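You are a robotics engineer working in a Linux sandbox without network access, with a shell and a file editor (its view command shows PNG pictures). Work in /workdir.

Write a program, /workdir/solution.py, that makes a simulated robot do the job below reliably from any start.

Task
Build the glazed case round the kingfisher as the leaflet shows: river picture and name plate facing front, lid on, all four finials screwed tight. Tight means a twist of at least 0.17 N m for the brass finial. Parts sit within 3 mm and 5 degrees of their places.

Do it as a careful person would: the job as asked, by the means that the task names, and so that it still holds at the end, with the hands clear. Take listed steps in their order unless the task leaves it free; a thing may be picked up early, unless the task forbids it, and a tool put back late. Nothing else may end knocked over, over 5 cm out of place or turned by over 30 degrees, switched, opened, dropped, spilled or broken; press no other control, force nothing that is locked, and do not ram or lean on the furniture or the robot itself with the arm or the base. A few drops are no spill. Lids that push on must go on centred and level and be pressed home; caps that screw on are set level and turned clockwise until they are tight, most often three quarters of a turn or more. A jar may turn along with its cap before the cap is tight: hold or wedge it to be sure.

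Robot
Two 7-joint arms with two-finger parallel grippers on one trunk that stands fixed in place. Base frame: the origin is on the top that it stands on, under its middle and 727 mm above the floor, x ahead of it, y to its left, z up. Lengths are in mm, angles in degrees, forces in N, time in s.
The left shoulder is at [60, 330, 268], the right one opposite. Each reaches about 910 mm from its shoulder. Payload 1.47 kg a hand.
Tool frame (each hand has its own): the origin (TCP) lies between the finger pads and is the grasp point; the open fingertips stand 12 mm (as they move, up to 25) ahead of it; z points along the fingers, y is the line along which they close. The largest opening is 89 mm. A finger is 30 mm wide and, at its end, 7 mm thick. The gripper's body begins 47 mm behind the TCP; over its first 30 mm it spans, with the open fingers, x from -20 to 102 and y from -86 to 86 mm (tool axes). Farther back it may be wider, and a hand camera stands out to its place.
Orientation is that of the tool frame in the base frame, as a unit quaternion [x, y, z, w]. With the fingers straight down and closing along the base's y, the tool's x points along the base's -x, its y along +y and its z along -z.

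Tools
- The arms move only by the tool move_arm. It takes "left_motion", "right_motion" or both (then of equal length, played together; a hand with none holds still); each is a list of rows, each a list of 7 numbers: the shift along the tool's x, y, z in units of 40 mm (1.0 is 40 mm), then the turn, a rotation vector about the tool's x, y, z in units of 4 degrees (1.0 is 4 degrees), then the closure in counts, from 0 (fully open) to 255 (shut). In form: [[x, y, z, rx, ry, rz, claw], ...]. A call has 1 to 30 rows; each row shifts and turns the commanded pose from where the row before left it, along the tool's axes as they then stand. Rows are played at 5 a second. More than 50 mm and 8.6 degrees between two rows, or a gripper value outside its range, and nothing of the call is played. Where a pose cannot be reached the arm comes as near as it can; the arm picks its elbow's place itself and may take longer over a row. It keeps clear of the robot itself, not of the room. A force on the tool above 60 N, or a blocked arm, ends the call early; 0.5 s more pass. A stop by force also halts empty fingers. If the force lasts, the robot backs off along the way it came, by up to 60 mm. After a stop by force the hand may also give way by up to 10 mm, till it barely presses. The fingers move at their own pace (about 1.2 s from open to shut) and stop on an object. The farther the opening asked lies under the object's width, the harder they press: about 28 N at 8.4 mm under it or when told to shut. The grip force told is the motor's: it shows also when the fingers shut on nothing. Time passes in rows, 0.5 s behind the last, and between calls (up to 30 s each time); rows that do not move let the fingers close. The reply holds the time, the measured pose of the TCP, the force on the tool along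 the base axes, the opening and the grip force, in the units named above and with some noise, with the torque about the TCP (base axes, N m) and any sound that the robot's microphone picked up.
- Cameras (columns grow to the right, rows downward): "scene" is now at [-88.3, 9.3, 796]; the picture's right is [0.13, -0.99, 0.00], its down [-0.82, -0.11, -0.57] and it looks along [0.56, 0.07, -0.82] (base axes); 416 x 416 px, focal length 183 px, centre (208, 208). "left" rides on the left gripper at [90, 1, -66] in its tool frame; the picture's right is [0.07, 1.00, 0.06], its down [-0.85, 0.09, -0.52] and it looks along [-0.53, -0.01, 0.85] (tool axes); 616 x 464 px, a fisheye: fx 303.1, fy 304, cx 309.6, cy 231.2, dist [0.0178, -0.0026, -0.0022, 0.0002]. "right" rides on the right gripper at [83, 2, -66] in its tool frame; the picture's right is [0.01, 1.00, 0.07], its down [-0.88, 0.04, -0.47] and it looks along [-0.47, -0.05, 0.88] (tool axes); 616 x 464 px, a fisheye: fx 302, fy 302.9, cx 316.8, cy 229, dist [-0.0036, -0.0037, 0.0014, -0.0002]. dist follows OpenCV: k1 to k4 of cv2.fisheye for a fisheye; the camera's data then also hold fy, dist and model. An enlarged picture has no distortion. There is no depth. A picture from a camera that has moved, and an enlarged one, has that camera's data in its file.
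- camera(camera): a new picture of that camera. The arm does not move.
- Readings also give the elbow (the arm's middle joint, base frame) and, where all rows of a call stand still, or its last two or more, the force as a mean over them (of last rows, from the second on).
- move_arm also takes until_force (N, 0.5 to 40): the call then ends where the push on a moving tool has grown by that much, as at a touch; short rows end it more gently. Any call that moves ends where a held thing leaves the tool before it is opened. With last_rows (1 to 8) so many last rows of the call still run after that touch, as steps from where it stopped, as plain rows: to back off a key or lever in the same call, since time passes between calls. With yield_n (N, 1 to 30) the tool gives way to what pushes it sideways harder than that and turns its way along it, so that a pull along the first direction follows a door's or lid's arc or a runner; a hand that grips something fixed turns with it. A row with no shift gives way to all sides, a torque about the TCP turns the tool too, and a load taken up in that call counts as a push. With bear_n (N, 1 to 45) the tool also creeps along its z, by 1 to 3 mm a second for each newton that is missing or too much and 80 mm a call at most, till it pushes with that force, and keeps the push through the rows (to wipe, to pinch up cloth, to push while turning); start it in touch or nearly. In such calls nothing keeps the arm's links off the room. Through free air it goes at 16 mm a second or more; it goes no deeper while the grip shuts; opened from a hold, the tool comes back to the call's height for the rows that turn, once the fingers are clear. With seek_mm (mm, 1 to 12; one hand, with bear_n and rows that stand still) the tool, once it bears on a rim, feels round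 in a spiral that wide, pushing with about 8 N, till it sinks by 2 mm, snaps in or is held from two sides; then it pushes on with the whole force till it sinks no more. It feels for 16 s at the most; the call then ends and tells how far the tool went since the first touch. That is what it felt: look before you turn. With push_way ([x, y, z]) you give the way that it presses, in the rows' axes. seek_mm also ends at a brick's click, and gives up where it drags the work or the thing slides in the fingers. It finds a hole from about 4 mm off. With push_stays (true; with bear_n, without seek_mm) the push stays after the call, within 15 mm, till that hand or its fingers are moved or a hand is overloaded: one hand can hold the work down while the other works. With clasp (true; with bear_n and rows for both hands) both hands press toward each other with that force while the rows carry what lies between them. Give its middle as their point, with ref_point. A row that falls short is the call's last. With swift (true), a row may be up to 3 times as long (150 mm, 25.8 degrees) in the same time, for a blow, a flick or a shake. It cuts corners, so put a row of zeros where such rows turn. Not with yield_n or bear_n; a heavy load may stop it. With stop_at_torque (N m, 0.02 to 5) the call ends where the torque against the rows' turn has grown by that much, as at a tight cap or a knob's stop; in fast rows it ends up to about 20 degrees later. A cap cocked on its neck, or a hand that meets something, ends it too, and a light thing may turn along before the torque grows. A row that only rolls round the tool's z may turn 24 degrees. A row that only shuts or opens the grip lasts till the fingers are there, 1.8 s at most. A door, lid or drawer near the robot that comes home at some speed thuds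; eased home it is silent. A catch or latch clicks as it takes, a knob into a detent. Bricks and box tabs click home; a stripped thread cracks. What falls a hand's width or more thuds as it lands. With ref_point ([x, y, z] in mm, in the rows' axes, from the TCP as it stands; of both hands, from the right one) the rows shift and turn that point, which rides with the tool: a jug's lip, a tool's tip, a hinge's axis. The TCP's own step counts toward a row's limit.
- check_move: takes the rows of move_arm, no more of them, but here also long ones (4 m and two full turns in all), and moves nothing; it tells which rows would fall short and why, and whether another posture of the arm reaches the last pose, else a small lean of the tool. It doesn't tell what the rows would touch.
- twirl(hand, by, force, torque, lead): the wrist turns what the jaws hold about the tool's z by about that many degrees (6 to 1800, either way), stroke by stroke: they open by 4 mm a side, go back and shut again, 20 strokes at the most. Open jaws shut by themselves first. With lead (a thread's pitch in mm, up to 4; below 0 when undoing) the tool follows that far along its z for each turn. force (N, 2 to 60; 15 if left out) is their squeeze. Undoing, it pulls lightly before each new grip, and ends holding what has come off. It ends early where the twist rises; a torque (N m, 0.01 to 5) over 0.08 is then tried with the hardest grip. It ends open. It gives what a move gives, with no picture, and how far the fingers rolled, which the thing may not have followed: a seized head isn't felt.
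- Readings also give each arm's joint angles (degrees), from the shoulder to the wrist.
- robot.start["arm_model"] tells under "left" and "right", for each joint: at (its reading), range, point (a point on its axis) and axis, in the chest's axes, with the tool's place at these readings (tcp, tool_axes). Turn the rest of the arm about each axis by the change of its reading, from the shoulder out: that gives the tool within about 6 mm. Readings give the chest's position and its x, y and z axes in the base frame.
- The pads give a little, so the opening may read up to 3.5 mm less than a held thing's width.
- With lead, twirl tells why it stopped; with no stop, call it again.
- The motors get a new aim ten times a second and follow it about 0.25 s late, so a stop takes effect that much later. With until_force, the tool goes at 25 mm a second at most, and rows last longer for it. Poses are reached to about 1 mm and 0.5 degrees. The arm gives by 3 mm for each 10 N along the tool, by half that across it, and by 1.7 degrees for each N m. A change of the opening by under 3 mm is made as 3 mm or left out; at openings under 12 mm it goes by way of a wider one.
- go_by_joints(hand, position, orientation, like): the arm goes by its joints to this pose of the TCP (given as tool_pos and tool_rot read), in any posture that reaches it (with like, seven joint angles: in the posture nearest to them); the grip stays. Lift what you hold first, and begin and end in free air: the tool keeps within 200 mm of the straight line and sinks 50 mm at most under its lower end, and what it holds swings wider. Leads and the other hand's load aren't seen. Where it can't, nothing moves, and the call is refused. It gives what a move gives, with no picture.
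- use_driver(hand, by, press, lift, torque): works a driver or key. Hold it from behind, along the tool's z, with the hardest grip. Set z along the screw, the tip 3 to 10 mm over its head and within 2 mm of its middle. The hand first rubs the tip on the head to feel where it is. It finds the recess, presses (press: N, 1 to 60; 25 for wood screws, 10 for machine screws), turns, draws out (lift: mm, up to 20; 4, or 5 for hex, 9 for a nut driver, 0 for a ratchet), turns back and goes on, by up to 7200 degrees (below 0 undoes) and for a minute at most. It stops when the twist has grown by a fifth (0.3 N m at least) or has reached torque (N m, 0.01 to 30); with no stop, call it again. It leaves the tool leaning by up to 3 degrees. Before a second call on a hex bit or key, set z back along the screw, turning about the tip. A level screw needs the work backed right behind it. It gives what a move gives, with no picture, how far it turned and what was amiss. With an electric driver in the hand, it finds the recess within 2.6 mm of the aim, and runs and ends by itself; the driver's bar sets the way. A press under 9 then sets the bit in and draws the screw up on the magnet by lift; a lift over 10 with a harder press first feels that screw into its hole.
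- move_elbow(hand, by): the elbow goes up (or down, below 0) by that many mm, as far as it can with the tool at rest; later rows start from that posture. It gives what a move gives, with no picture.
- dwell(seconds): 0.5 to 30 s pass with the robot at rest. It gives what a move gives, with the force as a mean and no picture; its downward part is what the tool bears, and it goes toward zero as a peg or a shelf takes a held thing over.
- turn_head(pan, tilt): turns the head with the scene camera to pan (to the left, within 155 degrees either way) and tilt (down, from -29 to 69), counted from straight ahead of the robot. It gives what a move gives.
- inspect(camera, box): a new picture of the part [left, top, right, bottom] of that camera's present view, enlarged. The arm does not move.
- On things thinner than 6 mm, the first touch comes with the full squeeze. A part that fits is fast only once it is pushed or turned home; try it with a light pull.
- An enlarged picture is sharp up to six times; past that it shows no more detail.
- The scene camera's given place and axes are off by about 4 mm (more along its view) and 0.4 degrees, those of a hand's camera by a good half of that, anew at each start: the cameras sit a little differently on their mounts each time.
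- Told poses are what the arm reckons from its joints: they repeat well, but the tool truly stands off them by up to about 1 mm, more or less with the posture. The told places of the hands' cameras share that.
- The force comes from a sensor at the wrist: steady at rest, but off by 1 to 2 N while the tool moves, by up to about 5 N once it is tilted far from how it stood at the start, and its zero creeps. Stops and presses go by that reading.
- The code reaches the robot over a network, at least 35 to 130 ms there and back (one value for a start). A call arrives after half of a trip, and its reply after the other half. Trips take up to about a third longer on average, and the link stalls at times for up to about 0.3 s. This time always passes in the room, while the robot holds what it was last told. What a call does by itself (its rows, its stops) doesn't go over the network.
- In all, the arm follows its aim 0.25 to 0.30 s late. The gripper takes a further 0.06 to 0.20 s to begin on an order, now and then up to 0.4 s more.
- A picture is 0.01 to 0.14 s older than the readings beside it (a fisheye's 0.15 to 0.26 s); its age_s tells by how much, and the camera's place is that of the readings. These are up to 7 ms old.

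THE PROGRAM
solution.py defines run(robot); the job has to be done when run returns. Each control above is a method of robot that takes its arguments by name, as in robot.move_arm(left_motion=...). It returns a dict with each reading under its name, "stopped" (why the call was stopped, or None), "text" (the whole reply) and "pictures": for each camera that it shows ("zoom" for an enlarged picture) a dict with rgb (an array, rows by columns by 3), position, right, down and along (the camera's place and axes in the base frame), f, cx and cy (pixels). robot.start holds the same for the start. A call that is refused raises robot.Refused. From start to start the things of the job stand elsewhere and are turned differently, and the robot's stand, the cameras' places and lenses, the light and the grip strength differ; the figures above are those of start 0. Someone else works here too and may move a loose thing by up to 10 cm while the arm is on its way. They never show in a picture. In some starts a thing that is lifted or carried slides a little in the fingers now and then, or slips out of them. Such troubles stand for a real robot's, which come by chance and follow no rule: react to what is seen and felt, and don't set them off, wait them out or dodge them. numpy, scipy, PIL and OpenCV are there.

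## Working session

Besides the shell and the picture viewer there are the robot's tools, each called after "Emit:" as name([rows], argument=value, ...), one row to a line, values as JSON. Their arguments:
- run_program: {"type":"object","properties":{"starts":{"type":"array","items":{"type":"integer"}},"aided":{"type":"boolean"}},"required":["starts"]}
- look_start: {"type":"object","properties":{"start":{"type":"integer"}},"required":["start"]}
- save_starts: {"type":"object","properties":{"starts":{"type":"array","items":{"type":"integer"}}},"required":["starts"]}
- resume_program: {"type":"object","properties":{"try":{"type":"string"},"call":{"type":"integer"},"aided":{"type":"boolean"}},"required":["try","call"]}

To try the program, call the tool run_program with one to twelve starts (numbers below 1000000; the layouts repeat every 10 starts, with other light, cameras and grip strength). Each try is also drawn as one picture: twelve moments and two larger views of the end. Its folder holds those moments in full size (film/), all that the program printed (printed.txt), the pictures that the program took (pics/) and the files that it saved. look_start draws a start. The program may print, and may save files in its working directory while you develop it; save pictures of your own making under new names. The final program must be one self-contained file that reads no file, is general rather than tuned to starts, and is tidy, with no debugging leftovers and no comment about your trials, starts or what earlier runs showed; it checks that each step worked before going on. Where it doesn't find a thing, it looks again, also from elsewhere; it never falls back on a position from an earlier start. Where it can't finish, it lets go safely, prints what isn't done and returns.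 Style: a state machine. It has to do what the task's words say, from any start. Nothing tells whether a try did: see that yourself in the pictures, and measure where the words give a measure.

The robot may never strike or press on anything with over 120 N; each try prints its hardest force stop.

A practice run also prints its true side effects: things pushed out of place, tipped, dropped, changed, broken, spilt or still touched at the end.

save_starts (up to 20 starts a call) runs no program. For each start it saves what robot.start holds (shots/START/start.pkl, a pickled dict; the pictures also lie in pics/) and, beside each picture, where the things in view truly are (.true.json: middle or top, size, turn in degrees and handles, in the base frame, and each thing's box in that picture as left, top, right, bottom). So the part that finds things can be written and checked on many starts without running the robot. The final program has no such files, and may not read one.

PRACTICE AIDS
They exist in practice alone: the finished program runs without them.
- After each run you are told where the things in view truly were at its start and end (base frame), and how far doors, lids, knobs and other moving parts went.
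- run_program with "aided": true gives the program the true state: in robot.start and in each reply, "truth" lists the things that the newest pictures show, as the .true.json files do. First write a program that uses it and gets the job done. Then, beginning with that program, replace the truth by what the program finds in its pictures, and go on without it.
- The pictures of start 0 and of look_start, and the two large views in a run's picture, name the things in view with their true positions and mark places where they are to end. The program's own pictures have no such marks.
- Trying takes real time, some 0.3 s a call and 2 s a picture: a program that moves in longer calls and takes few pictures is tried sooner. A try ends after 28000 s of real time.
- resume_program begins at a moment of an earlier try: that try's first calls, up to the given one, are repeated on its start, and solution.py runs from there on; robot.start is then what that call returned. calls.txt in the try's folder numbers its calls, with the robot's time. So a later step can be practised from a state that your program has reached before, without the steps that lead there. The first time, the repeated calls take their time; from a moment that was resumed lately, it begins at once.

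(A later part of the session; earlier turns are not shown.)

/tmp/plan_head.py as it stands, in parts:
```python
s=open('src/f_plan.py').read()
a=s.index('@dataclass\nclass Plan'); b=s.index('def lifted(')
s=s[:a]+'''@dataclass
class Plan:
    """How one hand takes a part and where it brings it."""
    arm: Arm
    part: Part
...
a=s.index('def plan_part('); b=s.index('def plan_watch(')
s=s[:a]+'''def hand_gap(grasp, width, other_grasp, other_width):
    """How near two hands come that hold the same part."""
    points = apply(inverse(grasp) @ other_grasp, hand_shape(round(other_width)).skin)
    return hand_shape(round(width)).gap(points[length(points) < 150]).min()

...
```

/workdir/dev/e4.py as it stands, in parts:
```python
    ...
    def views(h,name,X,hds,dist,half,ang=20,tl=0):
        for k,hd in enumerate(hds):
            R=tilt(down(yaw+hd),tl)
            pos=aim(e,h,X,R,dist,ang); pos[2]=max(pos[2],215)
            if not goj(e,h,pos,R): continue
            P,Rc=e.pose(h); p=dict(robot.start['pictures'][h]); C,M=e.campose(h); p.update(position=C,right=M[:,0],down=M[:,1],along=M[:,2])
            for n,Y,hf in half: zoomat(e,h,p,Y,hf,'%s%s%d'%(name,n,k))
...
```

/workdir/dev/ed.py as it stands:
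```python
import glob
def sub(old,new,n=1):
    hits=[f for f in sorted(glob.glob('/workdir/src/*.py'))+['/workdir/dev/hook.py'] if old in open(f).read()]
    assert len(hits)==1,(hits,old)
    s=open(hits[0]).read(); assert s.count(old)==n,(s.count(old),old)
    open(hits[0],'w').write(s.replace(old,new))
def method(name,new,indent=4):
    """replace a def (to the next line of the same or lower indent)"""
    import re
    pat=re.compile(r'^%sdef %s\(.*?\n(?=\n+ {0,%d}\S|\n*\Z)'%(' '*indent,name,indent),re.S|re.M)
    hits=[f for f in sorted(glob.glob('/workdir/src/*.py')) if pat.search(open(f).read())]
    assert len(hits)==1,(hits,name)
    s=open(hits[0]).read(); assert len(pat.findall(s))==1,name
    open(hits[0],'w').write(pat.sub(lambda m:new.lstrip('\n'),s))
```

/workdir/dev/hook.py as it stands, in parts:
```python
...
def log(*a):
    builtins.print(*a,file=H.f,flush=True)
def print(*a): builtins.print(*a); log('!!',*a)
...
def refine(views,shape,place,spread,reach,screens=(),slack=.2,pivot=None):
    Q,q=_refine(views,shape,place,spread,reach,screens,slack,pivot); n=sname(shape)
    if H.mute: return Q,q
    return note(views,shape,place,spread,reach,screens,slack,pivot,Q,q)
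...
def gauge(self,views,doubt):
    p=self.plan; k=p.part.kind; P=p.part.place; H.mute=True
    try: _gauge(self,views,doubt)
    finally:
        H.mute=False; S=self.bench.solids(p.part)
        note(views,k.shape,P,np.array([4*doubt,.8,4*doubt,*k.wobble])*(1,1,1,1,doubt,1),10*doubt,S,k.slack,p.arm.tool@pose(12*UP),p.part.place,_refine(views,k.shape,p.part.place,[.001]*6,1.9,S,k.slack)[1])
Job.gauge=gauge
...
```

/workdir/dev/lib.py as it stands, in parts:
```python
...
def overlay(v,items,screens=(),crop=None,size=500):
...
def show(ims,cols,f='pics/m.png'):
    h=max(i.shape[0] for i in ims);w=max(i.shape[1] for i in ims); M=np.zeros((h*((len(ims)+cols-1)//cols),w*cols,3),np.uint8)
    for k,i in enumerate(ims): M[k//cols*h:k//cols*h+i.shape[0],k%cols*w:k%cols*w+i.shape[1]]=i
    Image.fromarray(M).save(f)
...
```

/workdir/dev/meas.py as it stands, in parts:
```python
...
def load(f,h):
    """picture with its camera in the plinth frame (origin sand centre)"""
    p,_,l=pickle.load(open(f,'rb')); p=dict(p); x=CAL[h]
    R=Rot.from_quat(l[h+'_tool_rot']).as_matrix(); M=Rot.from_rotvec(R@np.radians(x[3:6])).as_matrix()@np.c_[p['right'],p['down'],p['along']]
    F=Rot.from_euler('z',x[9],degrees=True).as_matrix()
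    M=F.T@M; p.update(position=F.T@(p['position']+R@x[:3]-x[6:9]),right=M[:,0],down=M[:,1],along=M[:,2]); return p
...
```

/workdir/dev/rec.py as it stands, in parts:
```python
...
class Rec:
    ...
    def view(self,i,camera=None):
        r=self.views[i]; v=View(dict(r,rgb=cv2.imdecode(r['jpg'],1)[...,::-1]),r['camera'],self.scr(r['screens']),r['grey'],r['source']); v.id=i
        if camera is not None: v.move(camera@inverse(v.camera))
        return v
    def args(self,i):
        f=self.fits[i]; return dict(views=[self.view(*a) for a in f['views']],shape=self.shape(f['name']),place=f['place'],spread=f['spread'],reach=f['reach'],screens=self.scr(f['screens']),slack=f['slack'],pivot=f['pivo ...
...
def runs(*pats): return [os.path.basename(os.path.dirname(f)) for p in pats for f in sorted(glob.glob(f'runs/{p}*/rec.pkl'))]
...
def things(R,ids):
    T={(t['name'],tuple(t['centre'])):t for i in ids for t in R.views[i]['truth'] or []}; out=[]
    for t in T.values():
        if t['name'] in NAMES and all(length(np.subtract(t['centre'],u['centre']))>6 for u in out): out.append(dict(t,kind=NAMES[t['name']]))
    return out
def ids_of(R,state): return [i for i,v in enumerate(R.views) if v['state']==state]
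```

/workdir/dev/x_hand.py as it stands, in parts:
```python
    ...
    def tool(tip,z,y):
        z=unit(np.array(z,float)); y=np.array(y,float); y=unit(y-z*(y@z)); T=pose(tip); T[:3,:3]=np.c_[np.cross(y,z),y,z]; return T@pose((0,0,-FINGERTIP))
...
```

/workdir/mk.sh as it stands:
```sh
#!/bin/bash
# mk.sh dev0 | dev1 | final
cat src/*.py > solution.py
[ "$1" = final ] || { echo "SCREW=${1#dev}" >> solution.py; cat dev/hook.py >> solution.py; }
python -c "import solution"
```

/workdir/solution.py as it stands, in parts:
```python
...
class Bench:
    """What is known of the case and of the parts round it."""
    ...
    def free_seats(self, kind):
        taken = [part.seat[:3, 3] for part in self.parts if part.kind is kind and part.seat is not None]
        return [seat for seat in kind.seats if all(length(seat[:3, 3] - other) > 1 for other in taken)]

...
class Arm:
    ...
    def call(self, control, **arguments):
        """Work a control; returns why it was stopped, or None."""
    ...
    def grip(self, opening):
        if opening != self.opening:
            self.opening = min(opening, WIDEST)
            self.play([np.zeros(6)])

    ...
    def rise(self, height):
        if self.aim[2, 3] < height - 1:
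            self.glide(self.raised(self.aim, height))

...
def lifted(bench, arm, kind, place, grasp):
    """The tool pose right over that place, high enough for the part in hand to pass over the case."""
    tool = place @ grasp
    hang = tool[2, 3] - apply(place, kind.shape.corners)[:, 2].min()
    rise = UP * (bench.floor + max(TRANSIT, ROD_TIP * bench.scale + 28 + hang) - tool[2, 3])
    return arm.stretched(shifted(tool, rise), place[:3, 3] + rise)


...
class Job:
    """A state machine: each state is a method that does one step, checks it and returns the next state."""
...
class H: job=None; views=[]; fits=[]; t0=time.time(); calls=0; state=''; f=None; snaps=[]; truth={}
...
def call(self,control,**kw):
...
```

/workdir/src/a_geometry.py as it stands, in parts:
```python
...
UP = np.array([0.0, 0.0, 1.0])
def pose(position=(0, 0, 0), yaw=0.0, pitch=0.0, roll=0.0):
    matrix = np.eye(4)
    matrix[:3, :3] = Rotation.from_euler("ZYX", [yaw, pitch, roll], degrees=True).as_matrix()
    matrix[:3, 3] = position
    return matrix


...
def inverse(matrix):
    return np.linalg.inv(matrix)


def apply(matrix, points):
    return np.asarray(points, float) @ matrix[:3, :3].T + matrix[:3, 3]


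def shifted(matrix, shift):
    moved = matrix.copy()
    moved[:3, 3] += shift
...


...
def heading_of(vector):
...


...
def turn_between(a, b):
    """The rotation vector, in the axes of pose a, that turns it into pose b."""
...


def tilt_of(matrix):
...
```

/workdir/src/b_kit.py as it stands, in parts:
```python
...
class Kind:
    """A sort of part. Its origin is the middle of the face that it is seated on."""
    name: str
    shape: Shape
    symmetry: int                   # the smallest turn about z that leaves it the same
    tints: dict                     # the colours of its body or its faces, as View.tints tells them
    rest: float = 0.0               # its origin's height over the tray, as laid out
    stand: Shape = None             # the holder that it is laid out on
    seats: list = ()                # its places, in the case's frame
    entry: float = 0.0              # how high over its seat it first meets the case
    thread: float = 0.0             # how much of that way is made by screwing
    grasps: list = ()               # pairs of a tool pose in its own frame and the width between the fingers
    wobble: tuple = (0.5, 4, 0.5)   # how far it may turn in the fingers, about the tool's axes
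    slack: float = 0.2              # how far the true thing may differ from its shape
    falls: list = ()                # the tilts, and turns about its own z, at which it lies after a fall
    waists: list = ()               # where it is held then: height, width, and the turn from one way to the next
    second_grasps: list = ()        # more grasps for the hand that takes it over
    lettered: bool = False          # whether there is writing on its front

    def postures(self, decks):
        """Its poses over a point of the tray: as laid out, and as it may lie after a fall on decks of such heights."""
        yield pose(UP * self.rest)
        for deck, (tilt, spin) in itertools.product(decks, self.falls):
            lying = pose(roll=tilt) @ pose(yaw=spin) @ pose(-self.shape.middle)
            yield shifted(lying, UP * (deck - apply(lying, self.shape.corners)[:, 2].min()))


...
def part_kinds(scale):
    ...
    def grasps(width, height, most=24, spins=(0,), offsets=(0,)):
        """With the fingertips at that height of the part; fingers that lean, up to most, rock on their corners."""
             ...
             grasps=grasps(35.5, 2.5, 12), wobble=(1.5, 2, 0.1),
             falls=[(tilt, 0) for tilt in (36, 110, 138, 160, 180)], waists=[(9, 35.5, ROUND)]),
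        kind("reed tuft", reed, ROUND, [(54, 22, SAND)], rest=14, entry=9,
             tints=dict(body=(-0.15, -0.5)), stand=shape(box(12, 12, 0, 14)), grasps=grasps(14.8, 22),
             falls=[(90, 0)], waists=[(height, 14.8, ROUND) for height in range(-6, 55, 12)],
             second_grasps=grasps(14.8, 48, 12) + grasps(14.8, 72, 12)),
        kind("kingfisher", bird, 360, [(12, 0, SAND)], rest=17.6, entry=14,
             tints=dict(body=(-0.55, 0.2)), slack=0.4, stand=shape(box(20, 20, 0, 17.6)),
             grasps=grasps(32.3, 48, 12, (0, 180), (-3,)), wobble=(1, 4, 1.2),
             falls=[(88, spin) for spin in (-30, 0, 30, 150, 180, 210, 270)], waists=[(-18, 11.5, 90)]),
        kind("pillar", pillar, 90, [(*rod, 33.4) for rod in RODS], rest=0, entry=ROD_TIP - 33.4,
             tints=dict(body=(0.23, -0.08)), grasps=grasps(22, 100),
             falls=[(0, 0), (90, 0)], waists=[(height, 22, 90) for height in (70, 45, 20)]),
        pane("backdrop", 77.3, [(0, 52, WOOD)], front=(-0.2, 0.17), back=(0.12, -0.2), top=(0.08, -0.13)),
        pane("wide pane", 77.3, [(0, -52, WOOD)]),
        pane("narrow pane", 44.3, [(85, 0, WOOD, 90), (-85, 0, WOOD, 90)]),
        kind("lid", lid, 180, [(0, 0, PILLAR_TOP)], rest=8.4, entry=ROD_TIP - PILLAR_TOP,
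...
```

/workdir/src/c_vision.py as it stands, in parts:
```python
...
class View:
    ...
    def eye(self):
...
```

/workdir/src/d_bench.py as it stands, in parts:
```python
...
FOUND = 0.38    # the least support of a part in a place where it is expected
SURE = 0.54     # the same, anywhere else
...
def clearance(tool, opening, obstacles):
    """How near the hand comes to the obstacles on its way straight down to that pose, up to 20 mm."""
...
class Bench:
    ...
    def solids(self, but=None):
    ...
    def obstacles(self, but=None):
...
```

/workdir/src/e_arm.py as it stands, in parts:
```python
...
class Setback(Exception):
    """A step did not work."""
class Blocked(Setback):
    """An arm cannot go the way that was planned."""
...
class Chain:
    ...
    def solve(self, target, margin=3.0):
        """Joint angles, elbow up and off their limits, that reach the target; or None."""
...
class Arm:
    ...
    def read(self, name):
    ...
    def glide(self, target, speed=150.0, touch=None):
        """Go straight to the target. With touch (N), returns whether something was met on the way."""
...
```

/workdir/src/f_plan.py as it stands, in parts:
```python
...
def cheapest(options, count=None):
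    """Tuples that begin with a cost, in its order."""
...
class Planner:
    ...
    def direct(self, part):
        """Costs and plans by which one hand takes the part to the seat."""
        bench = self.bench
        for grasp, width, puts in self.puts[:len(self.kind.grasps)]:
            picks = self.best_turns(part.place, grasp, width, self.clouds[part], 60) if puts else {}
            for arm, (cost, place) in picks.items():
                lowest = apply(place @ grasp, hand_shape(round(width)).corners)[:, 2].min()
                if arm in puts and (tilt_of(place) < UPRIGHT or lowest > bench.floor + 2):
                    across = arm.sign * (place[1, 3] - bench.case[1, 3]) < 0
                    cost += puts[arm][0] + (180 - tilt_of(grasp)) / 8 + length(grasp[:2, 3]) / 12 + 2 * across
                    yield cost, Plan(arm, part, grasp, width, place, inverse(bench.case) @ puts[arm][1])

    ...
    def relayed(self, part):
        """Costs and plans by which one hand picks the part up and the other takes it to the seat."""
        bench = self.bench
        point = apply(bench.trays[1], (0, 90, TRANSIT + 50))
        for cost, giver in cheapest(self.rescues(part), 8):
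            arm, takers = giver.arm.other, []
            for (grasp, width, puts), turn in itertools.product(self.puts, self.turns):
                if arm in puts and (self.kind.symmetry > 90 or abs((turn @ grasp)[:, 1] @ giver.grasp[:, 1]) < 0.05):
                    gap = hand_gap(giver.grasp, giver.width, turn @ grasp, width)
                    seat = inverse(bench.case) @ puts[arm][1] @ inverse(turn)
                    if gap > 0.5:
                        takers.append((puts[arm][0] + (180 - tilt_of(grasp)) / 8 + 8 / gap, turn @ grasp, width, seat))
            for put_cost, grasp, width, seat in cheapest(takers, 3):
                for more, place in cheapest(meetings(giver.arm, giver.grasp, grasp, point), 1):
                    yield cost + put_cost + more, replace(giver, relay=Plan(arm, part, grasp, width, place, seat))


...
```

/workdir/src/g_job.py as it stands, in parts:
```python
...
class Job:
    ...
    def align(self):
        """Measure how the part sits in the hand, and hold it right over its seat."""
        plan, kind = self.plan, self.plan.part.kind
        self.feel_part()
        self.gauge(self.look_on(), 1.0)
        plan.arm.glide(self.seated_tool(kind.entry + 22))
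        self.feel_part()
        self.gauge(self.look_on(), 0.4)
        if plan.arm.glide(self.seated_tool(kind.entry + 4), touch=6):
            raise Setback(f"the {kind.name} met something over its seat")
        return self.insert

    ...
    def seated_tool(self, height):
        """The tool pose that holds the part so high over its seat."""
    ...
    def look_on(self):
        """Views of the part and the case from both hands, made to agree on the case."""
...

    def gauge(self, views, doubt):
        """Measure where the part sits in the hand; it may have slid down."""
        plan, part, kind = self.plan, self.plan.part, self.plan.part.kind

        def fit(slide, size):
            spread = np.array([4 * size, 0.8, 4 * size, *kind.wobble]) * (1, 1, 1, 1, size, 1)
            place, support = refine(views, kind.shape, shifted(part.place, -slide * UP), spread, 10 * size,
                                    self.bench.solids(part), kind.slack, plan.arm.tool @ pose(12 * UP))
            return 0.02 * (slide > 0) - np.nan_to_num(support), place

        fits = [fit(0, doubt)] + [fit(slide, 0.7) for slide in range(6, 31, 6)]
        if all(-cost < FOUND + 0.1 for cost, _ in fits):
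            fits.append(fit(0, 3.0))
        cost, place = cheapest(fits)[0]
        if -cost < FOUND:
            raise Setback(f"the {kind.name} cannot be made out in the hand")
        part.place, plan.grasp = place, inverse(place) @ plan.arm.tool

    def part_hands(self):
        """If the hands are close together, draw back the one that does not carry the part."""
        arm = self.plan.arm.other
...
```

```bash
cd /workdir && cat > /tmp/a.py <<'E'
exec(open('dev/rec.py').read())
for n in runs('022_start42','019_start52'):
    R=Rec(n)
    print(n,[(t['yaw']) for c,t in R.truth if t['name']=='case plinth'][:1],[(c,t['centre'],t['yaw'],t['tilt']) for c,t in R.truth if t['name']=='kingfisher'])
for n in('022_start46','022_start7'):
    R=Rec(n); a=R.args(47); P=a['place']; T=a['pivot']
    for ang in(-36,-30,-24,-18):
        piv=pose(np.array([3.5,0,53])*R.scale)
        t=time.time(); Q,q=refine(**dict(a,place=P@piv@pose(pitch=ang)@inverse(piv)))
        D=inverse(P)@Q; M=np.eye(2)-D[np.ix_([0,2],[0,2])]
        print(n,ang,'%.2f'%q,turn_between(P,Q),np.linalg.solve(M,D[[0,2],3])/R.scale,'%.2f s'%(time.time()-t))
E
python /tmp/a.py; awk '/PICK kingfisher/{f=1} /CHOOSE/{f=0} f' runs/022_start42/log.txt | grep -v plinth | cut -c1-150
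```

```text
022_start42 [54.0] [(1, [684.0, 100.0, 63.0], 54.0, 0), (161, [683.0, 100.0, 63.0], 53.0, 0), (428, [684.0, 100.0, 88.0], 54.0, 0), (429, [686.0, 99.0, 110.0], 58.0, 3), (430, [604.0, 160.0, 110.0], 58.0, 3), (431, [604.0, 159.0, 268.0], 58.0, 3), (432, [530.0, 1.0, 268.0], 58.0, 3), (433, [530.0, 0.0, 268.0], 58.0, 3), (439, [528.0, -1.0, 117.0], 58.0, 3), (444, [527.0, -2.0, 99.0], 56.0, 2), (446, [526.0, -2.0, 82.0], 56.0, 1), (447, [527.0, -2.0, 82.0], 57.0, 0)]
019_start52 [54.0] [(1, [684.0, 100.0, 63.0], 54.0, 0), (255, [684.0, 100.0, 63.0], 54.0, 1), (256, [683.0, 99.0, 88.0], 54.0, 1), (257, [684.0, 99.0, 269.0], 54.0, 5), (258, [530.0, -2.0, 269.0], 58.0, 1), (259, [530.0, -3.0, 269.0], 58.0, 1), (265, [528.0, -5.0, 113.0], 57.0, 2), (266, [528.0, -5.0, 114.0], 57.0, 2), (270, [528.0, -3.0, 102.0], 55.0, 1), (271, [528.0, -3.0, 100.0], 55.0, 1), (272, [528.0, -4.0, 100.0], 55.0, 1), (273, [527.0, -3.0, 100.0], 55.0, 1), (275, [528.0, -4.0, 101.0], 55.0, 1), (276, [528.0, -4.0, 95.0], 55.0, 1), (277, [527.0, -4.0, 100.0], 55.0, 1), (279, [529.0, -3.0, 95.0], 55.0, 1), (282, [527.0, -5.0, 95.0], 55.0, 1), (283, [527.0, -5.0, 100.0], 55.0, 1), (284, [528.0, -5.0, 100.0], 55.0, 1), (285, [529.0, -4.0, 100.0], 55.0, 1), (289, [529.0, -4.0, 95.0], 55.0, 1), (291, [526.0, -3.0, 100.0], 55.0, 1), (294, [526.0, -2.0, 101.0], 55.0, 1), (296, [527.0, -2.0, 82.0], 55.0, 1), (297, [528.0, -2.0, 82.0], 56.0, 0)]
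022_start46 -36 0.73 [ -0.22 -28.94  -0.09] [ 4.24 57.71] 0.08 s
022_start46 -30 0.74 [ -0.31 -28.93   0.14] [ 4.25 57.67] 0.06 s
022_start46 -24 0.74 [ -0.33 -28.91   0.17] [ 4.25 57.67] 0.06 s
022_start46 -18 0.51 [ -0.27 -27.23  -0.1 ] [ 4.55 60.45] 0.06 s
022_start7 -36 0.74 [ -0.16 -30.94  -0.03] [ 5.36 53.54] 0.06 s
022_start7 -30 0.74 [ -0.18 -30.9   -0.06] [ 5.42 53.59] 0.05 s
022_start7 -24 0.73 [ -0.22 -30.89   0.01] [ 5.42 53.6 ] 0.05 s
022_start7 -18 0.40 [ -0.48 -23.56  -0.41] [ 1.56 68.28] 0.05 s
PICK kingfisher #425 t 427 real 708
    #426 l move P [181.9 -65.4  84.4] F [0.5 0.3 0.1] w 42.0 6 
    #427 l move P [181.9 -65.2  84.5] F [0.2 0.4 0.4] w 30.3  
LIFT kingfisher #427 t 432 real 715
    #428 l move P [181.9 -66.1 109.7] F [ 0.2  0.  -0.8] w 30.3  
    #429 l move P [182.2 -66.3 131.6] F [ 0.5  0.5 -0.1] w 30.0  
    #430 l move P [181.8  35.6 131. ] F [ 0.5 -0.1 -0.5] w 30.0  
CARRY kingfisher #430 t 436 real 723
    #431 l move P [181.3  34.9 289.5] F [ 0.3  0.1 -0.6] w 30.0  
ALIGN kingfisher #433 t 443 real 731
  fit47 kingfisher v[69, 70, 71] q 0.70 [ 1.4  0.9 -1.3] [-1.   1.3  0.1]
    #439 l move P [  8.1   0.6 137.9] F [ 0.4 -0.1 -0.5] w 30.0  
  fit51 kingfisher v[72, 73, 74] q 0.68 [-0.5  0.3  0.2] [-0.9 -0.2 -1.9]
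    #444 l move P [  8.1   0.8 119.8] F [ 0.3  0.2 -0.3] w 30.0 6 
INSERT kingfisher #444 t 452 real 746
    #445 l move P [  8.1   0.7 120.2] F [ 0.3  0.1 -0.4] w 30.0  
    #446 l move P [  7.6   1.3 103.3] F [-0.9  1.5  0.4] w 30.0 4 
PRESS kingfisher #446 t 455 real 752
  height -0.4
RELEASE kingfisher #446 t 455 real 752
    #447 l move P [  7.3  -0.1 103. ] F [ 0.4  0.  -0.1] w 41.7  
    #448 l move P [  7.5   0.6 123.1] F [ 0.6  0.3 -0.6] w 41.7  
    #449 l move P [  7.3   0.3 291.2] F [0.4 0.1 0. ] w 41.7  
VERIFY kingfisher #449 t 460 real 758
  fit55 kingfisher v[75, 76, 77] q 0.81 [ 0.1 -1.1 -0.5] [ 0.8 -0.4  3.7]
```

```bash
cd /workdir && cat > /tmp/a.py <<'E'
exec(open('dev/rec.py').read())
for n in runs('022_start4[23]','022_start[56]','019_start[45]','018_start4[019]'):
    R=Rec(n); I=[i for i,f in enumerate(R.fits) if f['name']=='kingfisher' and f['state']=='align'][:2]
    y0=[t['yaw'] for c,t in R.truth if t['name']=='kingfisher'][0]
    for i in I:
        a=R.args(i); c0=R.views[R.fits[i]['views'][0][0]]['call']; t=[t for c,t in R.truth if t['name']=='kingfisher' and c<=c0][-1]
        tt=[t for t in R.views[R.fits[i]['views'][-1][0]]['truth'] if t['name']=='kingfisher']; t=tt[0] if tt else t
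        out=[]
        for w in((1,4,1.2),(2,4,2),(3,4,4)):
            Q,q=refine(**dict(a,spread=(4,.8,4,*w),reach=10)); out.append('%.2f y%5.1f t%4.1f |'%(q,heading_of(Q[:,0])-t['yaw'],tilt_of(Q)))
        print(n,'true dyaw %d tilt %d |'%(t['yaw']-y0,t['tilt']),*out)
E
python /tmp/a.py
```

```text
022_start42 true dyaw 4 tilt 3 | 0.69 y -4.5 t 1.6 | 0.70 y -4.1 t 1.6 | 0.70 y -3.4 t 1.8 |
022_start42 true dyaw 4 tilt 3 | 0.67 y -2.7 t 1.0 | 0.69 y -0.9 t 1.6 | 0.71 y  0.8 t 2.0 |
022_start43 true dyaw 0 tilt 1 | 0.68 y  0.5 t 0.4 | 0.68 y  0.6 t 0.4 | 0.68 y  0.6 t 0.5 |
022_start43 true dyaw 0 tilt 0 | 0.72 y  0.8 t 0.2 | 0.72 y  0.9 t 0.2 | 0.72 y  1.1 t 0.2 |
022_start52 true dyaw -1 tilt 0 | 0.71 y  0.5 t 0.3 | 0.70 y  0.4 t 0.3 | 0.71 y  0.2 t 0.4 |
022_start52 true dyaw -1 tilt 1 | 0.72 y  0.6 t 0.2 | 0.72 y  0.7 t 0.2 | 0.72 y  0.8 t 0.2 |
022_start58 true dyaw 5 tilt 1 | 0.69 y  0.6 t 0.5 | 0.70 y  0.6 t 0.5 | 0.70 y  0.6 t 0.5 |
022_start58 true dyaw 5 tilt 1 | 0.71 y  0.7 t 0.5 | 0.71 y  0.8 t 0.5 | 0.71 y  0.8 t 0.5 |
022_start60 true dyaw -1 tilt 0 | 0.67 y  0.7 t 0.7 | 0.67 y -0.2 t 0.9 | 0.67 y -1.3 t 1.2 |
022_start60 true dyaw -1 tilt 1 | 0.72 y  0.4 t 0.2 | 0.72 y  0.4 t 0.2 | 0.72 y  0.3 t 0.2 |
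022_start61 true dyaw -1 tilt 0 | 0.71 y  0.8 t 0.6 | 0.70 y  0.0 t 0.8 | 0.70 y -0.9 t 1.0 |
022_start61 true dyaw -1 tilt 1 | 0.72 y  1.0 t 0.1 | 0.72 y  1.0 t 0.2 | 0.72 y  1.1 t 0.2 |
019_start43 true dyaw 1 tilt 1 | 0.70 y -0.3 t 0.5 | 0.70 y -0.1 t 0.7 | 0.70 y  0.4 t 0.6 |
019_start43 true dyaw -1 tilt 1 | 0.75 y  1.1 t 1.3 | 0.74 y  1.1 t 1.3 | 0.74 y  1.1 t 1.3 |
019_start45 true dyaw 1 tilt 0 | 0.70 y -0.8 t 0.7 | 0.70 y -0.8 t 0.8 | 0.70 y -0.8 t 0.9 |
019_start45 true dyaw -1 tilt 1 | 0.75 y  1.0 t 0.8 | 0.75 y  1.0 t 0.8 | 0.75 y  1.0 t 0.8 |
019_start52 true dyaw 4 tilt 1 | 0.72 y -4.4 t 0.5 | 0.72 y -4.2 t 0.5 | 0.72 y -3.2 t 0.5 |
019_start52 true dyaw 3 tilt 2 | 0.63 y -2.8 t 3.3 | 0.67 y -1.0 t 1.5 | 0.69 y  1.0 t 2.1 |
018_start40 true dyaw 0 tilt 1 | 0.70 y  0.0 t 1.5 | 0.71 y -0.0 t 1.9 | 0.70 y -1.0 t 2.3 |
018_start40 true dyaw -2 tilt 1 | 0.77 y  1.0 t 0.9 | 0.77 y  0.9 t 0.9 | 0.77 y  0.8 t 0.9 |
018_start41 true dyaw 1 tilt 0 | 0.72 y -0.8 t 1.0 | 0.72 y -0.8 t 1.2 | 0.72 y -0.7 t 1.3 |
018_start41 true dyaw -2 tilt 2 | 0.73 y  1.9 t 1.1 | 0.73 y  2.0 t 1.2 | 0.73 y  2.2 t 1.1 |
018_start49 true dyaw 1 tilt 0 | 0.68 y -0.7 t 1.2 | 0.69 y -1.6 t 1.5 | 0.72 y -3.3 t 1.9 |
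018_start49 true dyaw 2 tilt 2 | 0.68 y -1.2 t 2.6 | 0.69 y -1.6 t 2.8 | 0.69 y -1.6 t 2.8 |
```

```bash
cd /workdir && cp -r src /tmp/src_022 && cat > /tmp/e.py <<'E'
exec(open('dev/ed.py').read())
sub('''    slack: float = 0.2              # how far the true''','''    swivel: float = 0.0             # how far the hand comes to lean on it, about its y, if it tips in the fingers
    slack: float = 0.2              # how far the true''')
sub('''    def postures(self, decks):''','''    def lean(self, grasp):
        """The most that the fingers lean in that grasp, whether or not the part tips between them."""
        return max(180 - tilt_of(pose(pitch=turn) @ grasp) for turn in (0, self.swivel))

    def postures(self, decks):''')
sub('grasps=grasps(32.3, 48, 12, (0, 180), (-3,)), wobble=(1, 4, 1.2),','grasps=grasps(32.3, 45, 12, (0, 180), (-1,)), wobble=(2.5, 4, 3), swivel=30,')
sub('cost += puts[arm][0] + (180 - tilt_of(grasp)) / 8 +','cost += puts[arm][0] + self.kind.lean(grasp) / 8 +')
sub('takers.append((puts[arm][0] + (180 - tilt_of(grasp)) / 8 +','takers.append((puts[arm][0] + self.kind.lean(grasp) / 8 +')
method('gauge','''
    def gauge(self, views, doubt):
        """Measure where the part sits in the hand; it may have slid down, or tipped about the line between the pads."""
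        plan, part, kind = self.plan, self.plan.part, self.plan.part.kind
        pads = plan.arm.tool @ pose(15 * UP)

        def fit(slide, tip, size):
            spread = np.array([4 * size, 0.8, 4 * size, *kind.wobble]) * (1, 1, 1, 1, size, 1)
            guess = shifted(pads, -slide * UP) @ pose(pitch=tip) @ inverse(pads) @ part.place
            place, support = refine(views, kind.shape, guess, spread, 10 * size, self.bench.solids(part), kind.slack, pads)
            return 0.02 * (slide > 0) + 0.1 * (tip != 0) - np.nan_to_num(support), place

        fits = [fit(0, 0, doubt)] + [fit(slide, 0, 0.7) for slide in range(6, 31, 6)]
        if all(-cost < SURE for cost, _ in fits):
            fits += [fit(slide, tip, 0.9) for slide in (0, 7) for tip in range(-54, 55, 9) if tip]
        cost, place = cheapest(fits)[0]
        if -cost < FOUND:
            raise Setback(f"the {kind.name} cannot be made out in the hand")
        part.place, plan.grasp = place, inverse(place) @ plan.arm.tool
''')
sub('''        self.gauge(self.look_on(), 1.0)
        plan.arm.glide(self.seated_tool(kind.entry + 22))''','''        self.gauge(self.look_on(), 1.0)
        if clearance(self.seated_tool(0), plan.width, self.bench.obstacles(but=plan.part)) < 0:
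            raise Blocked(f"the {kind.name} sits so askew that the hand has no room at its seat")
        plan.arm.glide(self.seated_tool(kind.entry + 22))''')
sub('p.arm.tool@pose(12*UP)','p.arm.tool@pose(15*UP)')
E
python /tmp/e.py; cat dev/x_drop.py dev/x_hand.py; grep -h -B6 "slipped out" runs/0[12]*/log.txt | grep -v "^  fit" | cut -c1-230 | tail -60
```

```text
NAMES={'kingfisher name plate':'name plate','river pebble':'pebble','reed tuft':'reed tuft','kingfisher':'kingfisher','grooved pillar':'pillar','painted backdrop':'backdrop','wide pane':'wide pane','narrow pane':'narrow pane','case lid':'lid','brass finial':'finial'}
def shoot(J,tag,slant,distance,middle):
    b=J.bench; trays=sorted(b.trays,key=lambda t:-t[1,3])+[b.case@pose((0,50*b.scale,0))]*middle
    for k,(arm,tray) in enumerate(zip(J.arms+J.arms[:1],trays)):
        H.state='%s%d'%(tag,k); log(H.state,time.time()-H.t0)
        arm.tour(arm.orbit(apply(tray,40*UP),4,[slant],distance,b.floor+235),apply(tray,box(130,140,0,90)),True)
def xrun(J):
    rng=np.random.default_rng(int(abs(J.readings['pictures']['left']['position'][0])*100))
    J.wake(); J.find_plinth(); b=J.bench; K={k.name:k for k in b.kinds}
    shoot(J,'first',22,370,0)
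    for c,t in H.truth.values():
        if t['name'] in NAMES:
            k=K[NAMES[t['name']]]; P=pose(t['centre'],t['yaw'])@pose(-k.shape.middle); P[2,3]=b.floor+k.rest
            if all(length((q.place-P)[:3,3])>8 for q in b.parts):
                b.parts.append(Part(k,P))
                if k.stand: b.stands.append((k.stand,pose((*P[:2,3],b.floor),heading_of(b.case[:,0]))))
    for k in b.kinds: k.tints={}
    for n in ['name plate','pebble','reed tuft','kingfisher','pillar','finial','finial','narrow pane']:
        try:
            J.plan=plan_part(b,J.arms,b.loose(K[n]),K[n].seats[0],[]); J.plan.part.place=J.plan.home; a=J.plan.arm
            J.approach(); J.pick(); h=rng.uniform(10,130); log('drop',n,h)
            a.glide(a.raised(a.aim,a.aim[2,3]+h)); a.grip(J.plan.opening); a.call('dwell',seconds=1)
        except Setback as e: log('!!',n,e)
        if J.plan.part in b.parts: b.parts.remove(J.plan.part)
        a.rise(TRANSIT)
    J.wake(); shoot(J,'after',22,370,1)
Job.run=xrun
def run(robot):
    np.set_printoptions(precision=1,suppress=True)
    J=Job(robot); J.wake(); A,B=J.arms
    def tool(tip,z,y):
        z=unit(np.array(z,float)); y=np.array(y,float); y=unit(y-z*(y@z)); T=pose(tip); T[:3,:3]=np.c_[np.cross(y,z),y,z]; return T@pose((0,0,-FINGERTIP))
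    # part frame: B standard
    cases=dict(
      plate=(tool((0,-1.5,10),(0,-1,0),(-1,0,0)),53,tool((0,0,14),(0,0,-1),(0,1,0)),5),
      reed=(tool((0,-6,2),(0,-1,0),(-1,0,0)),14,tool((0,0,21),(0,0,-1),(1,0,0)),14),
      pillar=(tool((0,-8,40),(0,-1,0),(-1,0,0)),21,tool((0,0,94),(0,0,-1),(1,0,0)),21),
      peb180=(tool((0,0,16),(0,0,1),(1,0,0)),34,tool((0,0,2.5),(0,0,-1),(0,1,0)),34),
      peb138=(tool((0,-5,14),(0,-.67,.74),(-1,0,0)),34,tool((0,0,2.5),(0,0,-1),(0,1,0)),34))
    for name,(gA,wA,gB,wB) in cases.items():
        if gA[2,0]>.1: gA=gA@pose(yaw=180)
        best=[]
        a=unit(gA[:3,2]-gB[:3,2]); F=np.eye(4); F[:3,:3]=Rotation.align_vectors([[1,0,0]],[a])[0].as_matrix()
        for h,spin,flip in itertools.product((-30,0,30),range(0,360,30),(0,180)):
            M=pose((420,60,340),-90+h,0,spin)@F; tA,tB=M@gA,M@gB@pose(yaw=flip)
            if max(tA[2,2],tB[2,2])>.1: continue
            j=[A.chain.solve(tA,10),B.chain.solve(tB,10),B.chain.solve(tB@pose((0,0,-100)),10)]
            if all(x is not None for x in j): best.append((sum(abs(x[4])/90+abs(x[6])/150 for x in j)+2*(tA[2,2]+tB[2,2]),tA,tB,j))
        print(name,len(best))
        if not best: continue
        _,tA,tB,j=min(best,key=lambda b:b[0]); print(j[0],j[1],'gap %.1f'%hand_shape(wA).gap(apply(inverse(tA)@tB,hand_shape(wB).skin)).min())
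        try:
            A.grip(wA);B.grip(wB+12)
            A.swing(tA); B.swing(tB@pose((0,0,-110)))
            for d in (50,20,0):
                B.glide(tB@pose((0,0,-d)),touch=6); print(' ',d,(inverse(tB)@B.tool)[:3,3],(inverse(tA)@A.tool)[:3,3],B.read('ft_force'),J.readings['stopped'])
            B.grip(wB); print('  w',B.width,J.readings['stopped']); robot.camera(camera='right')
            A.grip(wA+12); print('  w',A.width,J.readings['stopped'])
        except Setback as e: print('  !!',e,(inverse(tB)@B.tool)[:3,3],J.readings['text'][-300:])
        try:
            A.glide(A.aim@pose((0,0,-60))); B.glide(B.aim@pose((0,0,-60))); A.park();B.park()
        except Setback as e: print('  !!2',e)
    #128 l move P [327.1 -64.6  43.4] F [-0.4  0.3 -0.4] w 45.6 6 
    #129 l move P [325.6 -65.   42.8] F [-0.3  0.  -0.5] w 45.6  
    #130 l move P [325.3 -65.4  43.5] F [-0.5  0.3 -0.3] w 33.6  
    #131 l move P [324.9 -64.9  66.2] F [-0.7  0.  -0.9] w 33.6  
CARRY pebble #131 t 200 real 279
    #132 l move P [324.1 -63.6 217.8] F [-0.6  0.3 -0.6] w 0.0  heard: thud | stopped in row 6 (left hand): the held thing left the tool; the commanded pose is now the measured one
!! carry: the part slipped out of the fingers
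--
    #764 l move P [251.  121.8  45.6] F [ 0.4  0.2 -0.3] w 33.9  
    #765 l move P [251.  121.9  45.6] F [ 0.2  0.1 -0.2] w 22.5  
LIFT lid #765 t 878 real 1455
    #766 l move P [250.3 122.   70.7] F [ 0.1  0.2 -2.2] w 22.5  
CARRY lid #766 t 879 real 1459
    #767 l move P [250.4 122.7 179.5] F [ 0.   0.2 -0.7] w 0.0  stopped in row 5 (left hand): the held thing left the tool; the commanded pose is now the measured one
!! carry: the part slipped out of the fingers
--
    #554 l move P [-337.3   15.9  120.9] F [ 1.2 -1.5  0.7] w 3.0  
LIFT narrow pane #554 t 671 real 1099
    #555 l move P [-337.3   18.   145.6] F [-0.9  0.7  0.4] w 2.7  
CARRY narrow pane #555 t 672 real 1104
    #556 l move P [-337.8   18.9  316.8] F [-1.2  0.7 -0.1] w 2.7  
    #557 l go_b P [  9.1 -22.  320.2] F [3.1 6.9 1.5] w 0.0  heard: thud | stopped (left hand): the held thing left the tool; the commanded pose is now the measured one
!! carry: the part slipped out of the fingers
--
    #704 l move P [286.5  23.9  27.7] F [1.3 0.5 0.7] w 36.0 6 
    #705 l move P [286.5  24.   27.7] F [1.  0.8 0.7] w 23.5  
LIFT finial #705 t 912 real 1490
    #706 l move P [286.3  23.8  52.1] F [1.  0.7 0. ] w 23.5  
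CARRY finial #706 t 914 real 1494
    #707 l move P [286.7  23.8 290.7] F [1.1 0.8 0.5] w 0.0  heard: thud | stopped in row 8 (left hand): the held thing left the tool; the commanded pose is now the measured one
!! carry: the part slipped out of the fingers
```

```bash
cd /workdir && cat > /tmp/a.py <<'E'
exec(open('dev/rec.py').read())
for n,nm,c0 in(('022_start52','narrow pane',557),('022_start42','case lid',767),('022_start60','brass finial',707)):
    R=Rec(n)
    print(n,*[(c,t['centre'],t['yaw'],t['tilt']) for c,t in R.truth if t['name']==nm and c0-12<c<c0+200],sep='\n   ')
for n,nm in(('022_start42','narrow pane'),('022_start43','painted backdrop'),('022_start43','narrow pane'),('022_start60','narrow pane')):
    R=Rec(n); L=open(R.dir+'/log.txt').read()
    Z={int(m[1]):float(m[2].split()[2]) for m in re.finditer(r'#(\d+) . move P \[(.*?)\]',L)}
    print(n,nm,[(c,Z[c],round(Z[c]-t['centre'][2])) for c,t in R.truth if t['name']==nm and c in Z and c>100])
E
python /tmp/a.py | cut -c1-420
```

```text
022_start52
   (555, [314.0, -265.0, 91.0], 56.0, 3)
   (556, [313.0, -265.0, 262.0], 56.0, 2)
   (557, [483.0, -73.0, 97.0], 132.0, 2)
   (716, [483.0, -72.0, 97.0], 133.0, 1)
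   (717, [256.0, -221.0, 66.0], 54.0, 5)
   (717, [485.0, -74.0, 123.0], 133.0, 1)
   (718, [485.0, -73.0, 262.0], 133.0, 1)
   (719, [582.0, 62.0, 262.0], 143.0, 4)
   (720, [582.0, 61.0, 262.0], 143.0, 4)
   (726, [578.0, 63.0, 241.0], 143.0, 0)
   (727, [578.0, 63.0, 240.0], 143.0, 0)
   (731, [576.0, 64.0, 223.0], 143.0, 0)
   (732, [576.0, 64.0, 222.0], 143.0, 0)
   (735, [575.0, 64.0, 222.0], 143.0, 0)
   (737, [576.0, 65.0, 204.0], 143.0, 0)
   (738, [577.0, 64.0, 97.0], 143.0, 0)
   (755, [255.0, -221.0, 66.0], 54.0, 5)
   (756, [254.0, -218.0, 91.0], 53.0, 5)
022_start42
   (765, [581.0, 276.0, 24.0], 53.0, 0)
   (766, [580.0, 276.0, 49.0], 53.0, 0)
   (928, [581.0, 275.0, 48.0], 53.0, 0)
   (929, [581.0, 275.0, 267.0], 53.0, 0)
   (930, [528.0, 3.0, 267.0], 53.0, 0)
   (937, [528.0, 1.0, 211.0], 53.0, 0)
   (942, [528.0, 1.0, 193.0], 53.0, 0)
   (944, [528.0, 1.0, 175.0], 53.0, 0)
   (945, [529.0, 1.0, 173.0], 53.0, 0)
   (946, [528.0, 1.0, 173.0], 53.0, 0)
022_start60
   (905, [631.0, 231.0, 40.0], -64.0, 0)
   (906, [631.0, 231.0, 277.0], -64.0, 0)
022_start42 narrow pane [(161, 66.9, 1), (161, 66.9, 1), (521, 147.3, 81), (594, 276.9, 211), (595, 147.8, 82), (690, 144.8, 79), (690, 144.8, 55), (691, 317.8, 55), (699, 295.9, 55), (704, 278.1, 55), (705, 276.9, 55), (706, 277.1, 55), (707, 259.5, 54), (708, 151.8, 55), (709, 151.7, 55), (726, 147.0, 63), (727, 319.4, 63), (735, 304.3, 63), (740, 287.1, 64), (742, 268.1, 63), (743, 160.7, 64), (744, 160.6, 64), (1
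022_start43 painted backdrop [(216, 64.3, -2), (474, 147.8, 58), (475, 324.8, 58), (483, 306.5, 64), (488, 290.0, 64), (489, 290.3, 64), (490, 272.6, 64), (491, 161.2, 64), (607, 273.4, 176), (608, 161.8, 65)]
022_start43 narrow pane [(296, 107.8, 42), (353, 119.5, 54), (410, 151.0, 85), (410, 151.0, 85), (428, 119.5, 54), (450, 283.6, 219), (552, 150.5, 60), (553, 327.3, 59), (561, 304.6, 60), (566, 285.9, 60), (569, 286.1, 60), (572, 268.5, 60), (573, 157.0, 60), (591, 150.4, 59), (592, 327.0, 65), (600, 309.8, 65), (605, 290.5, 64), (607, 273.4, 64), (608, 161.8, 65), (609, 161.5, 64)]
022_start60 narrow pane [(310, 103.5, 38), (345, 151.7, 86), (345, 151.7, 86), (364, 142.0, 76), (380, 276.3, 210), (534, 260.2, 194), (535, 151.9, 86), (553, 121.1, 55), (554, 146.0, 55), (555, 317.9, 62), (563, 302.0, 61), (568, 283.9, 62), (569, 284.3, 61), (570, 284.1, 62), (571, 284.2, 61), (573, 266.1, 61), (574, 158.2, 61), (593, 146.3, 55), (594, 317.9, 55), (602, 297.3, 55), (607, 278.0, 56), (608, 278.4, 55
```

```bash
cd /workdir && cat > dev/x_drop.py <<'E'

# ---- deliberate drops
DROPS=collections.Counter(DROPLIST); Job.SETBACKS=3
_carry=Job.carry; _give=Job.give_up
def carry(J):
    p=J.plan; a=p.arm; k=p.part.kind
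    rng=np.random.default_rng(int(abs(a.aim[0,3])*1000))
    if DROPS[k.name]>0 and (len(J.bench.free_seats(k))<=DROPS[k.name] or rng.random()<.4):
        DROPS[k.name]-=1; T=lifted(J.bench,a,k,J.bench.case@p.seat,p.grasp); u=rng.uniform(.35,1.25)
        a.rise(a.aim[2,3]+min(u,1)*(T[2,3]-a.aim[2,3]))
        if u>1: a.glide(shifted(a.aim,(T-a.aim)[:3,3]*(u-1)*2.4))
        a.grip(p.opening); a.call('dwell',seconds=1.5); raise Setback('DROP %s %.2f #%d'%(k.name,u,H.calls))
    return _carry(J)
def give_up(J):
    b=J.bench; k=next(k for k in b.kinds if b.free_seats(k)); r=_give(J)
    if k.name in('pillar','lid','finial'): return r
    k.seats.pop([s is b.free_seats(k)[0] for s in k.seats].index(True)); J.setbacks.clear(); J.plan=None; DROPS[k.name]=0
    for a in J.arms: a.grip(40)
    return J.choose
Bench.missing=lambda s,k: max(0,len(k.seats)-sum(p.kind is k for p in s.parts))
Job.carry=carry; Job.give_up=give_up
E
cat > mkdrop.sh <<'E'
#!/bin/bash
./mk.sh $1; echo "DROPLIST='$2'.split(',')" >> solution.py; cat dev/x_drop.py >> solution.py; python -c "import solution"
E
chmod +x mkdrop.sh; cat dev/find_test.py; time python dev/find_test.py 021 2>&1 | cut -c1-200
```

```text
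exec(open('dev/rec.py').read())
ex=Bench.recognise
def rec(self,views,kind,place):
    P,q=ex(self,views,kind,place)
    d=min([length(apply(P,kind.shape.middle)-t['centre']) for t in TT if t['kind']==kind.name]+[999])
    cur.append((kind.name,d,q,tilt_of(P),apply(inverse(B.case),apply(P,kind.shape.middle)))); return P,q
Bench.recognise=rec
def report():
    for k in B.kinds:
        ch=[apply(inverse(B.case),apply(p.place,k.shape.middle)) for p in B.loose(k)]
        c=sorted([x for x in cur if x[0]==k.name],key=lambda x:-x[2]); near=[x for x in c if any(length(x[4]-y)<8 for y in ch)]; far=[x for x in c if not any(length(x[4]-y)<8 for y in ch)]
        if c: print(k.name[:4],' '.join('%.2f'%x[2]+('(d%.0f t%.0f)'%(x[1],x[3]) if x[3]>6 else '') for x in near[:len(k.seats)]),'|',' '.join('%.2f%s'%(x[2],x[4].round().astype(int).tolist()) for x in far[:1] if x[2]>.4),end='; ')
    print()
for name in runs(*sys.argv[1:]):
    R=Rec(name); B=bench_of(R); J=Job(type('R',(),dict(start=R.start)))
    for tag in('first','after'):
        I=[i for i in [ids_of(R,f'{tag}{r}') for r in(0,1,2)] if i]; TT=things(R,sum(I,[])); cur=[]
        L={Relief([R.view(i) for i in ids],B.trays[t],220):(0,d) if tag=='after' else () for ids,t,d in zip(I,(0,2,1),(LOW_DECK,LOW_DECK,B.deck))}; t0=time.time()
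        B.review(L); B.discover(L); print(name,tag,len(B.parts),'%.0fs'%(time.time()-t0)); report(); del L
    for k in B.kinds:
        for p in B.loose(k):
            if tilt_of(p.place)>10:
                t0=time.time(); P=Planner(B,J.arms,k,k.seats[0],[]); P.clouds={p:P.clouds[p]}
                try: q=P.plan(); print('  plan',k.name,q.arm.side,'lean %.0f'%(180-tilt_of(q.home@q.grasp)),bool(q.relay),'%.0fs'%(time.time()-t0))
                except Setback as e: print('  FAIL',k.name,len(list(P.rescues(p))))
    pickle.dump((B.case,B.scale,[(p.kind.name,p.place) for p in B.parts],[([k.name for k in B.kinds if k.stand is s][0],P) for s,P in B.stands]),open(f'/tmp/{name}.pkl','wb'))
021_start46 first 17 15s
name 0.99 | ; pebb 0.73 | ; reed 0.79 | ; king 0.82 | ; pill 0.85 0.85 0.83 0.81 | ; back 0.71 | 0.42[-309, 85, 64]; wide 0.84 | 0.80[-309, 85, 64]; narr 0.81 0.70 | ; lid 0.89 | 0.46[222, 123, 23]; f
021_start46 after 15 50s
reed  | ; king  | ; narr 0.83(d1 t90) | 0.64[-202, 165, 64]; 
  plan narrow pane left lean 1 True 1s
021_start52 first 17 16s
name 1.08 | 0.42[199, 118, 19]; pebb 0.87 | 0.41[165, -3, 20]; reed 0.82 | ; king 0.86 | ; pill 0.86 0.82 0.79 0.77 | ; back 0.77 | 0.50[-232, 159, 64]; wide 0.83 | ; narr 0.83 0.78 | ; lid 0.92 | 0.4
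021_start52 after 16 49s
reed  | ; king 0.78(d3 t96) | ; fini 0.85 0.85 0.83 0.83 | 0.57[132, 40, 4]; 
  FAIL kingfisher 0
021_start57 first 17 16s
name 1.03 | ; pebb 0.87 | 0.42[329, -2, 20]; reed 0.84 | ; king 0.86 | ; pill 0.86 0.85 0.85 0.78 | ; back 0.73 | 0.48[-233, 154, 64]; wide 0.93 | 0.79[-309, 84, 64]; narr 0.84 0.75 | ; lid 0.95 | 0.5
021_start57 after 17 70s
pebb 0.55(d882 t43) | 0.53[179, 9, 8]; reed 0.66(d1 t88) | ; king 0.69(d3 t77) | 0.49[190, -38, 28]; narr 0.84 | ; 
  plan pebble left lean 24 True 2s
  FAIL reed tuft 0
  plan kingfisher left lean 33 True 1s
021_start58 first 17 16s
name 1.06 | 0.53[300, 116, 18]; pebb 0.89 | 0.42[275, 1, 20]; reed 0.86 | ; king 0.87 | ; pill 0.89 0.88 0.87 0.83 | ; back 0.79 | 0.58[-227, 84, 64]; wide 0.85 | 0.73[-308, 83, 64]; narr 0.78 0.76 | 
021_start58 after 17 50s
reed 0.66(d1 t88) | ; king 0.74(d2 t86) | ; narr 0.84(d2 t90) | ; 
  FAIL reed tuft 0
  plan kingfisher left lean 26 True 1s
  plan narrow pane right lean 24 True 2s
real	4m58.373s
user	4m53.737s
sys	0m2.689s
```

```bash
cd /workdir && cat > /tmp/a.py <<'E'
exec(open('dev/rec.py').read())
ims=[]
for n in(52,57,58):
    R=Rec(f'021_start{n}'); case,scale,parts,stands=pickle.load(open(f'/tmp/021_start{n}.pkl','rb'))
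    for i in ids_of(R,'after0')[:2]:
        v=R.view(i); ims.append(overlay(v,[(R.K[k].shape,P) for k,P in parts if k in('reed tuft','kingfisher','pebble','name plate','finial')],crop=True,size=480))
    print(n,[(t['name'],apply(inverse(case),t['centre']).round().tolist(),t['tilt']) for t in things(R,ids_of(R,'after0')) if t['name'] in('reed tuft','kingfisher','river pebble')])
show(ims[::2]+ims[1::2],3)
E
python /tmp/a.py
```

```text
52 [('kingfisher', [201.0, -114.0, 8.0], 96), ('reed tuft', [825.0, -744.0, -722.0], 89), ('river pebble', [325.0, -67.0, 18.0], 0)]
57 [('kingfisher', [186.0, -38.0, 14.0], 76), ('reed tuft', [207.0, -40.0, 7.0], 89), ('river pebble', [241.0, -491.0, -714.0], 180)]
58 [('kingfisher', [187.0, -104.0, 9.0], 86), ('reed tuft', [301.0, -30.0, 7.0], 89), ('river pebble', [323.0, -61.0, 18.0], 0)]
```

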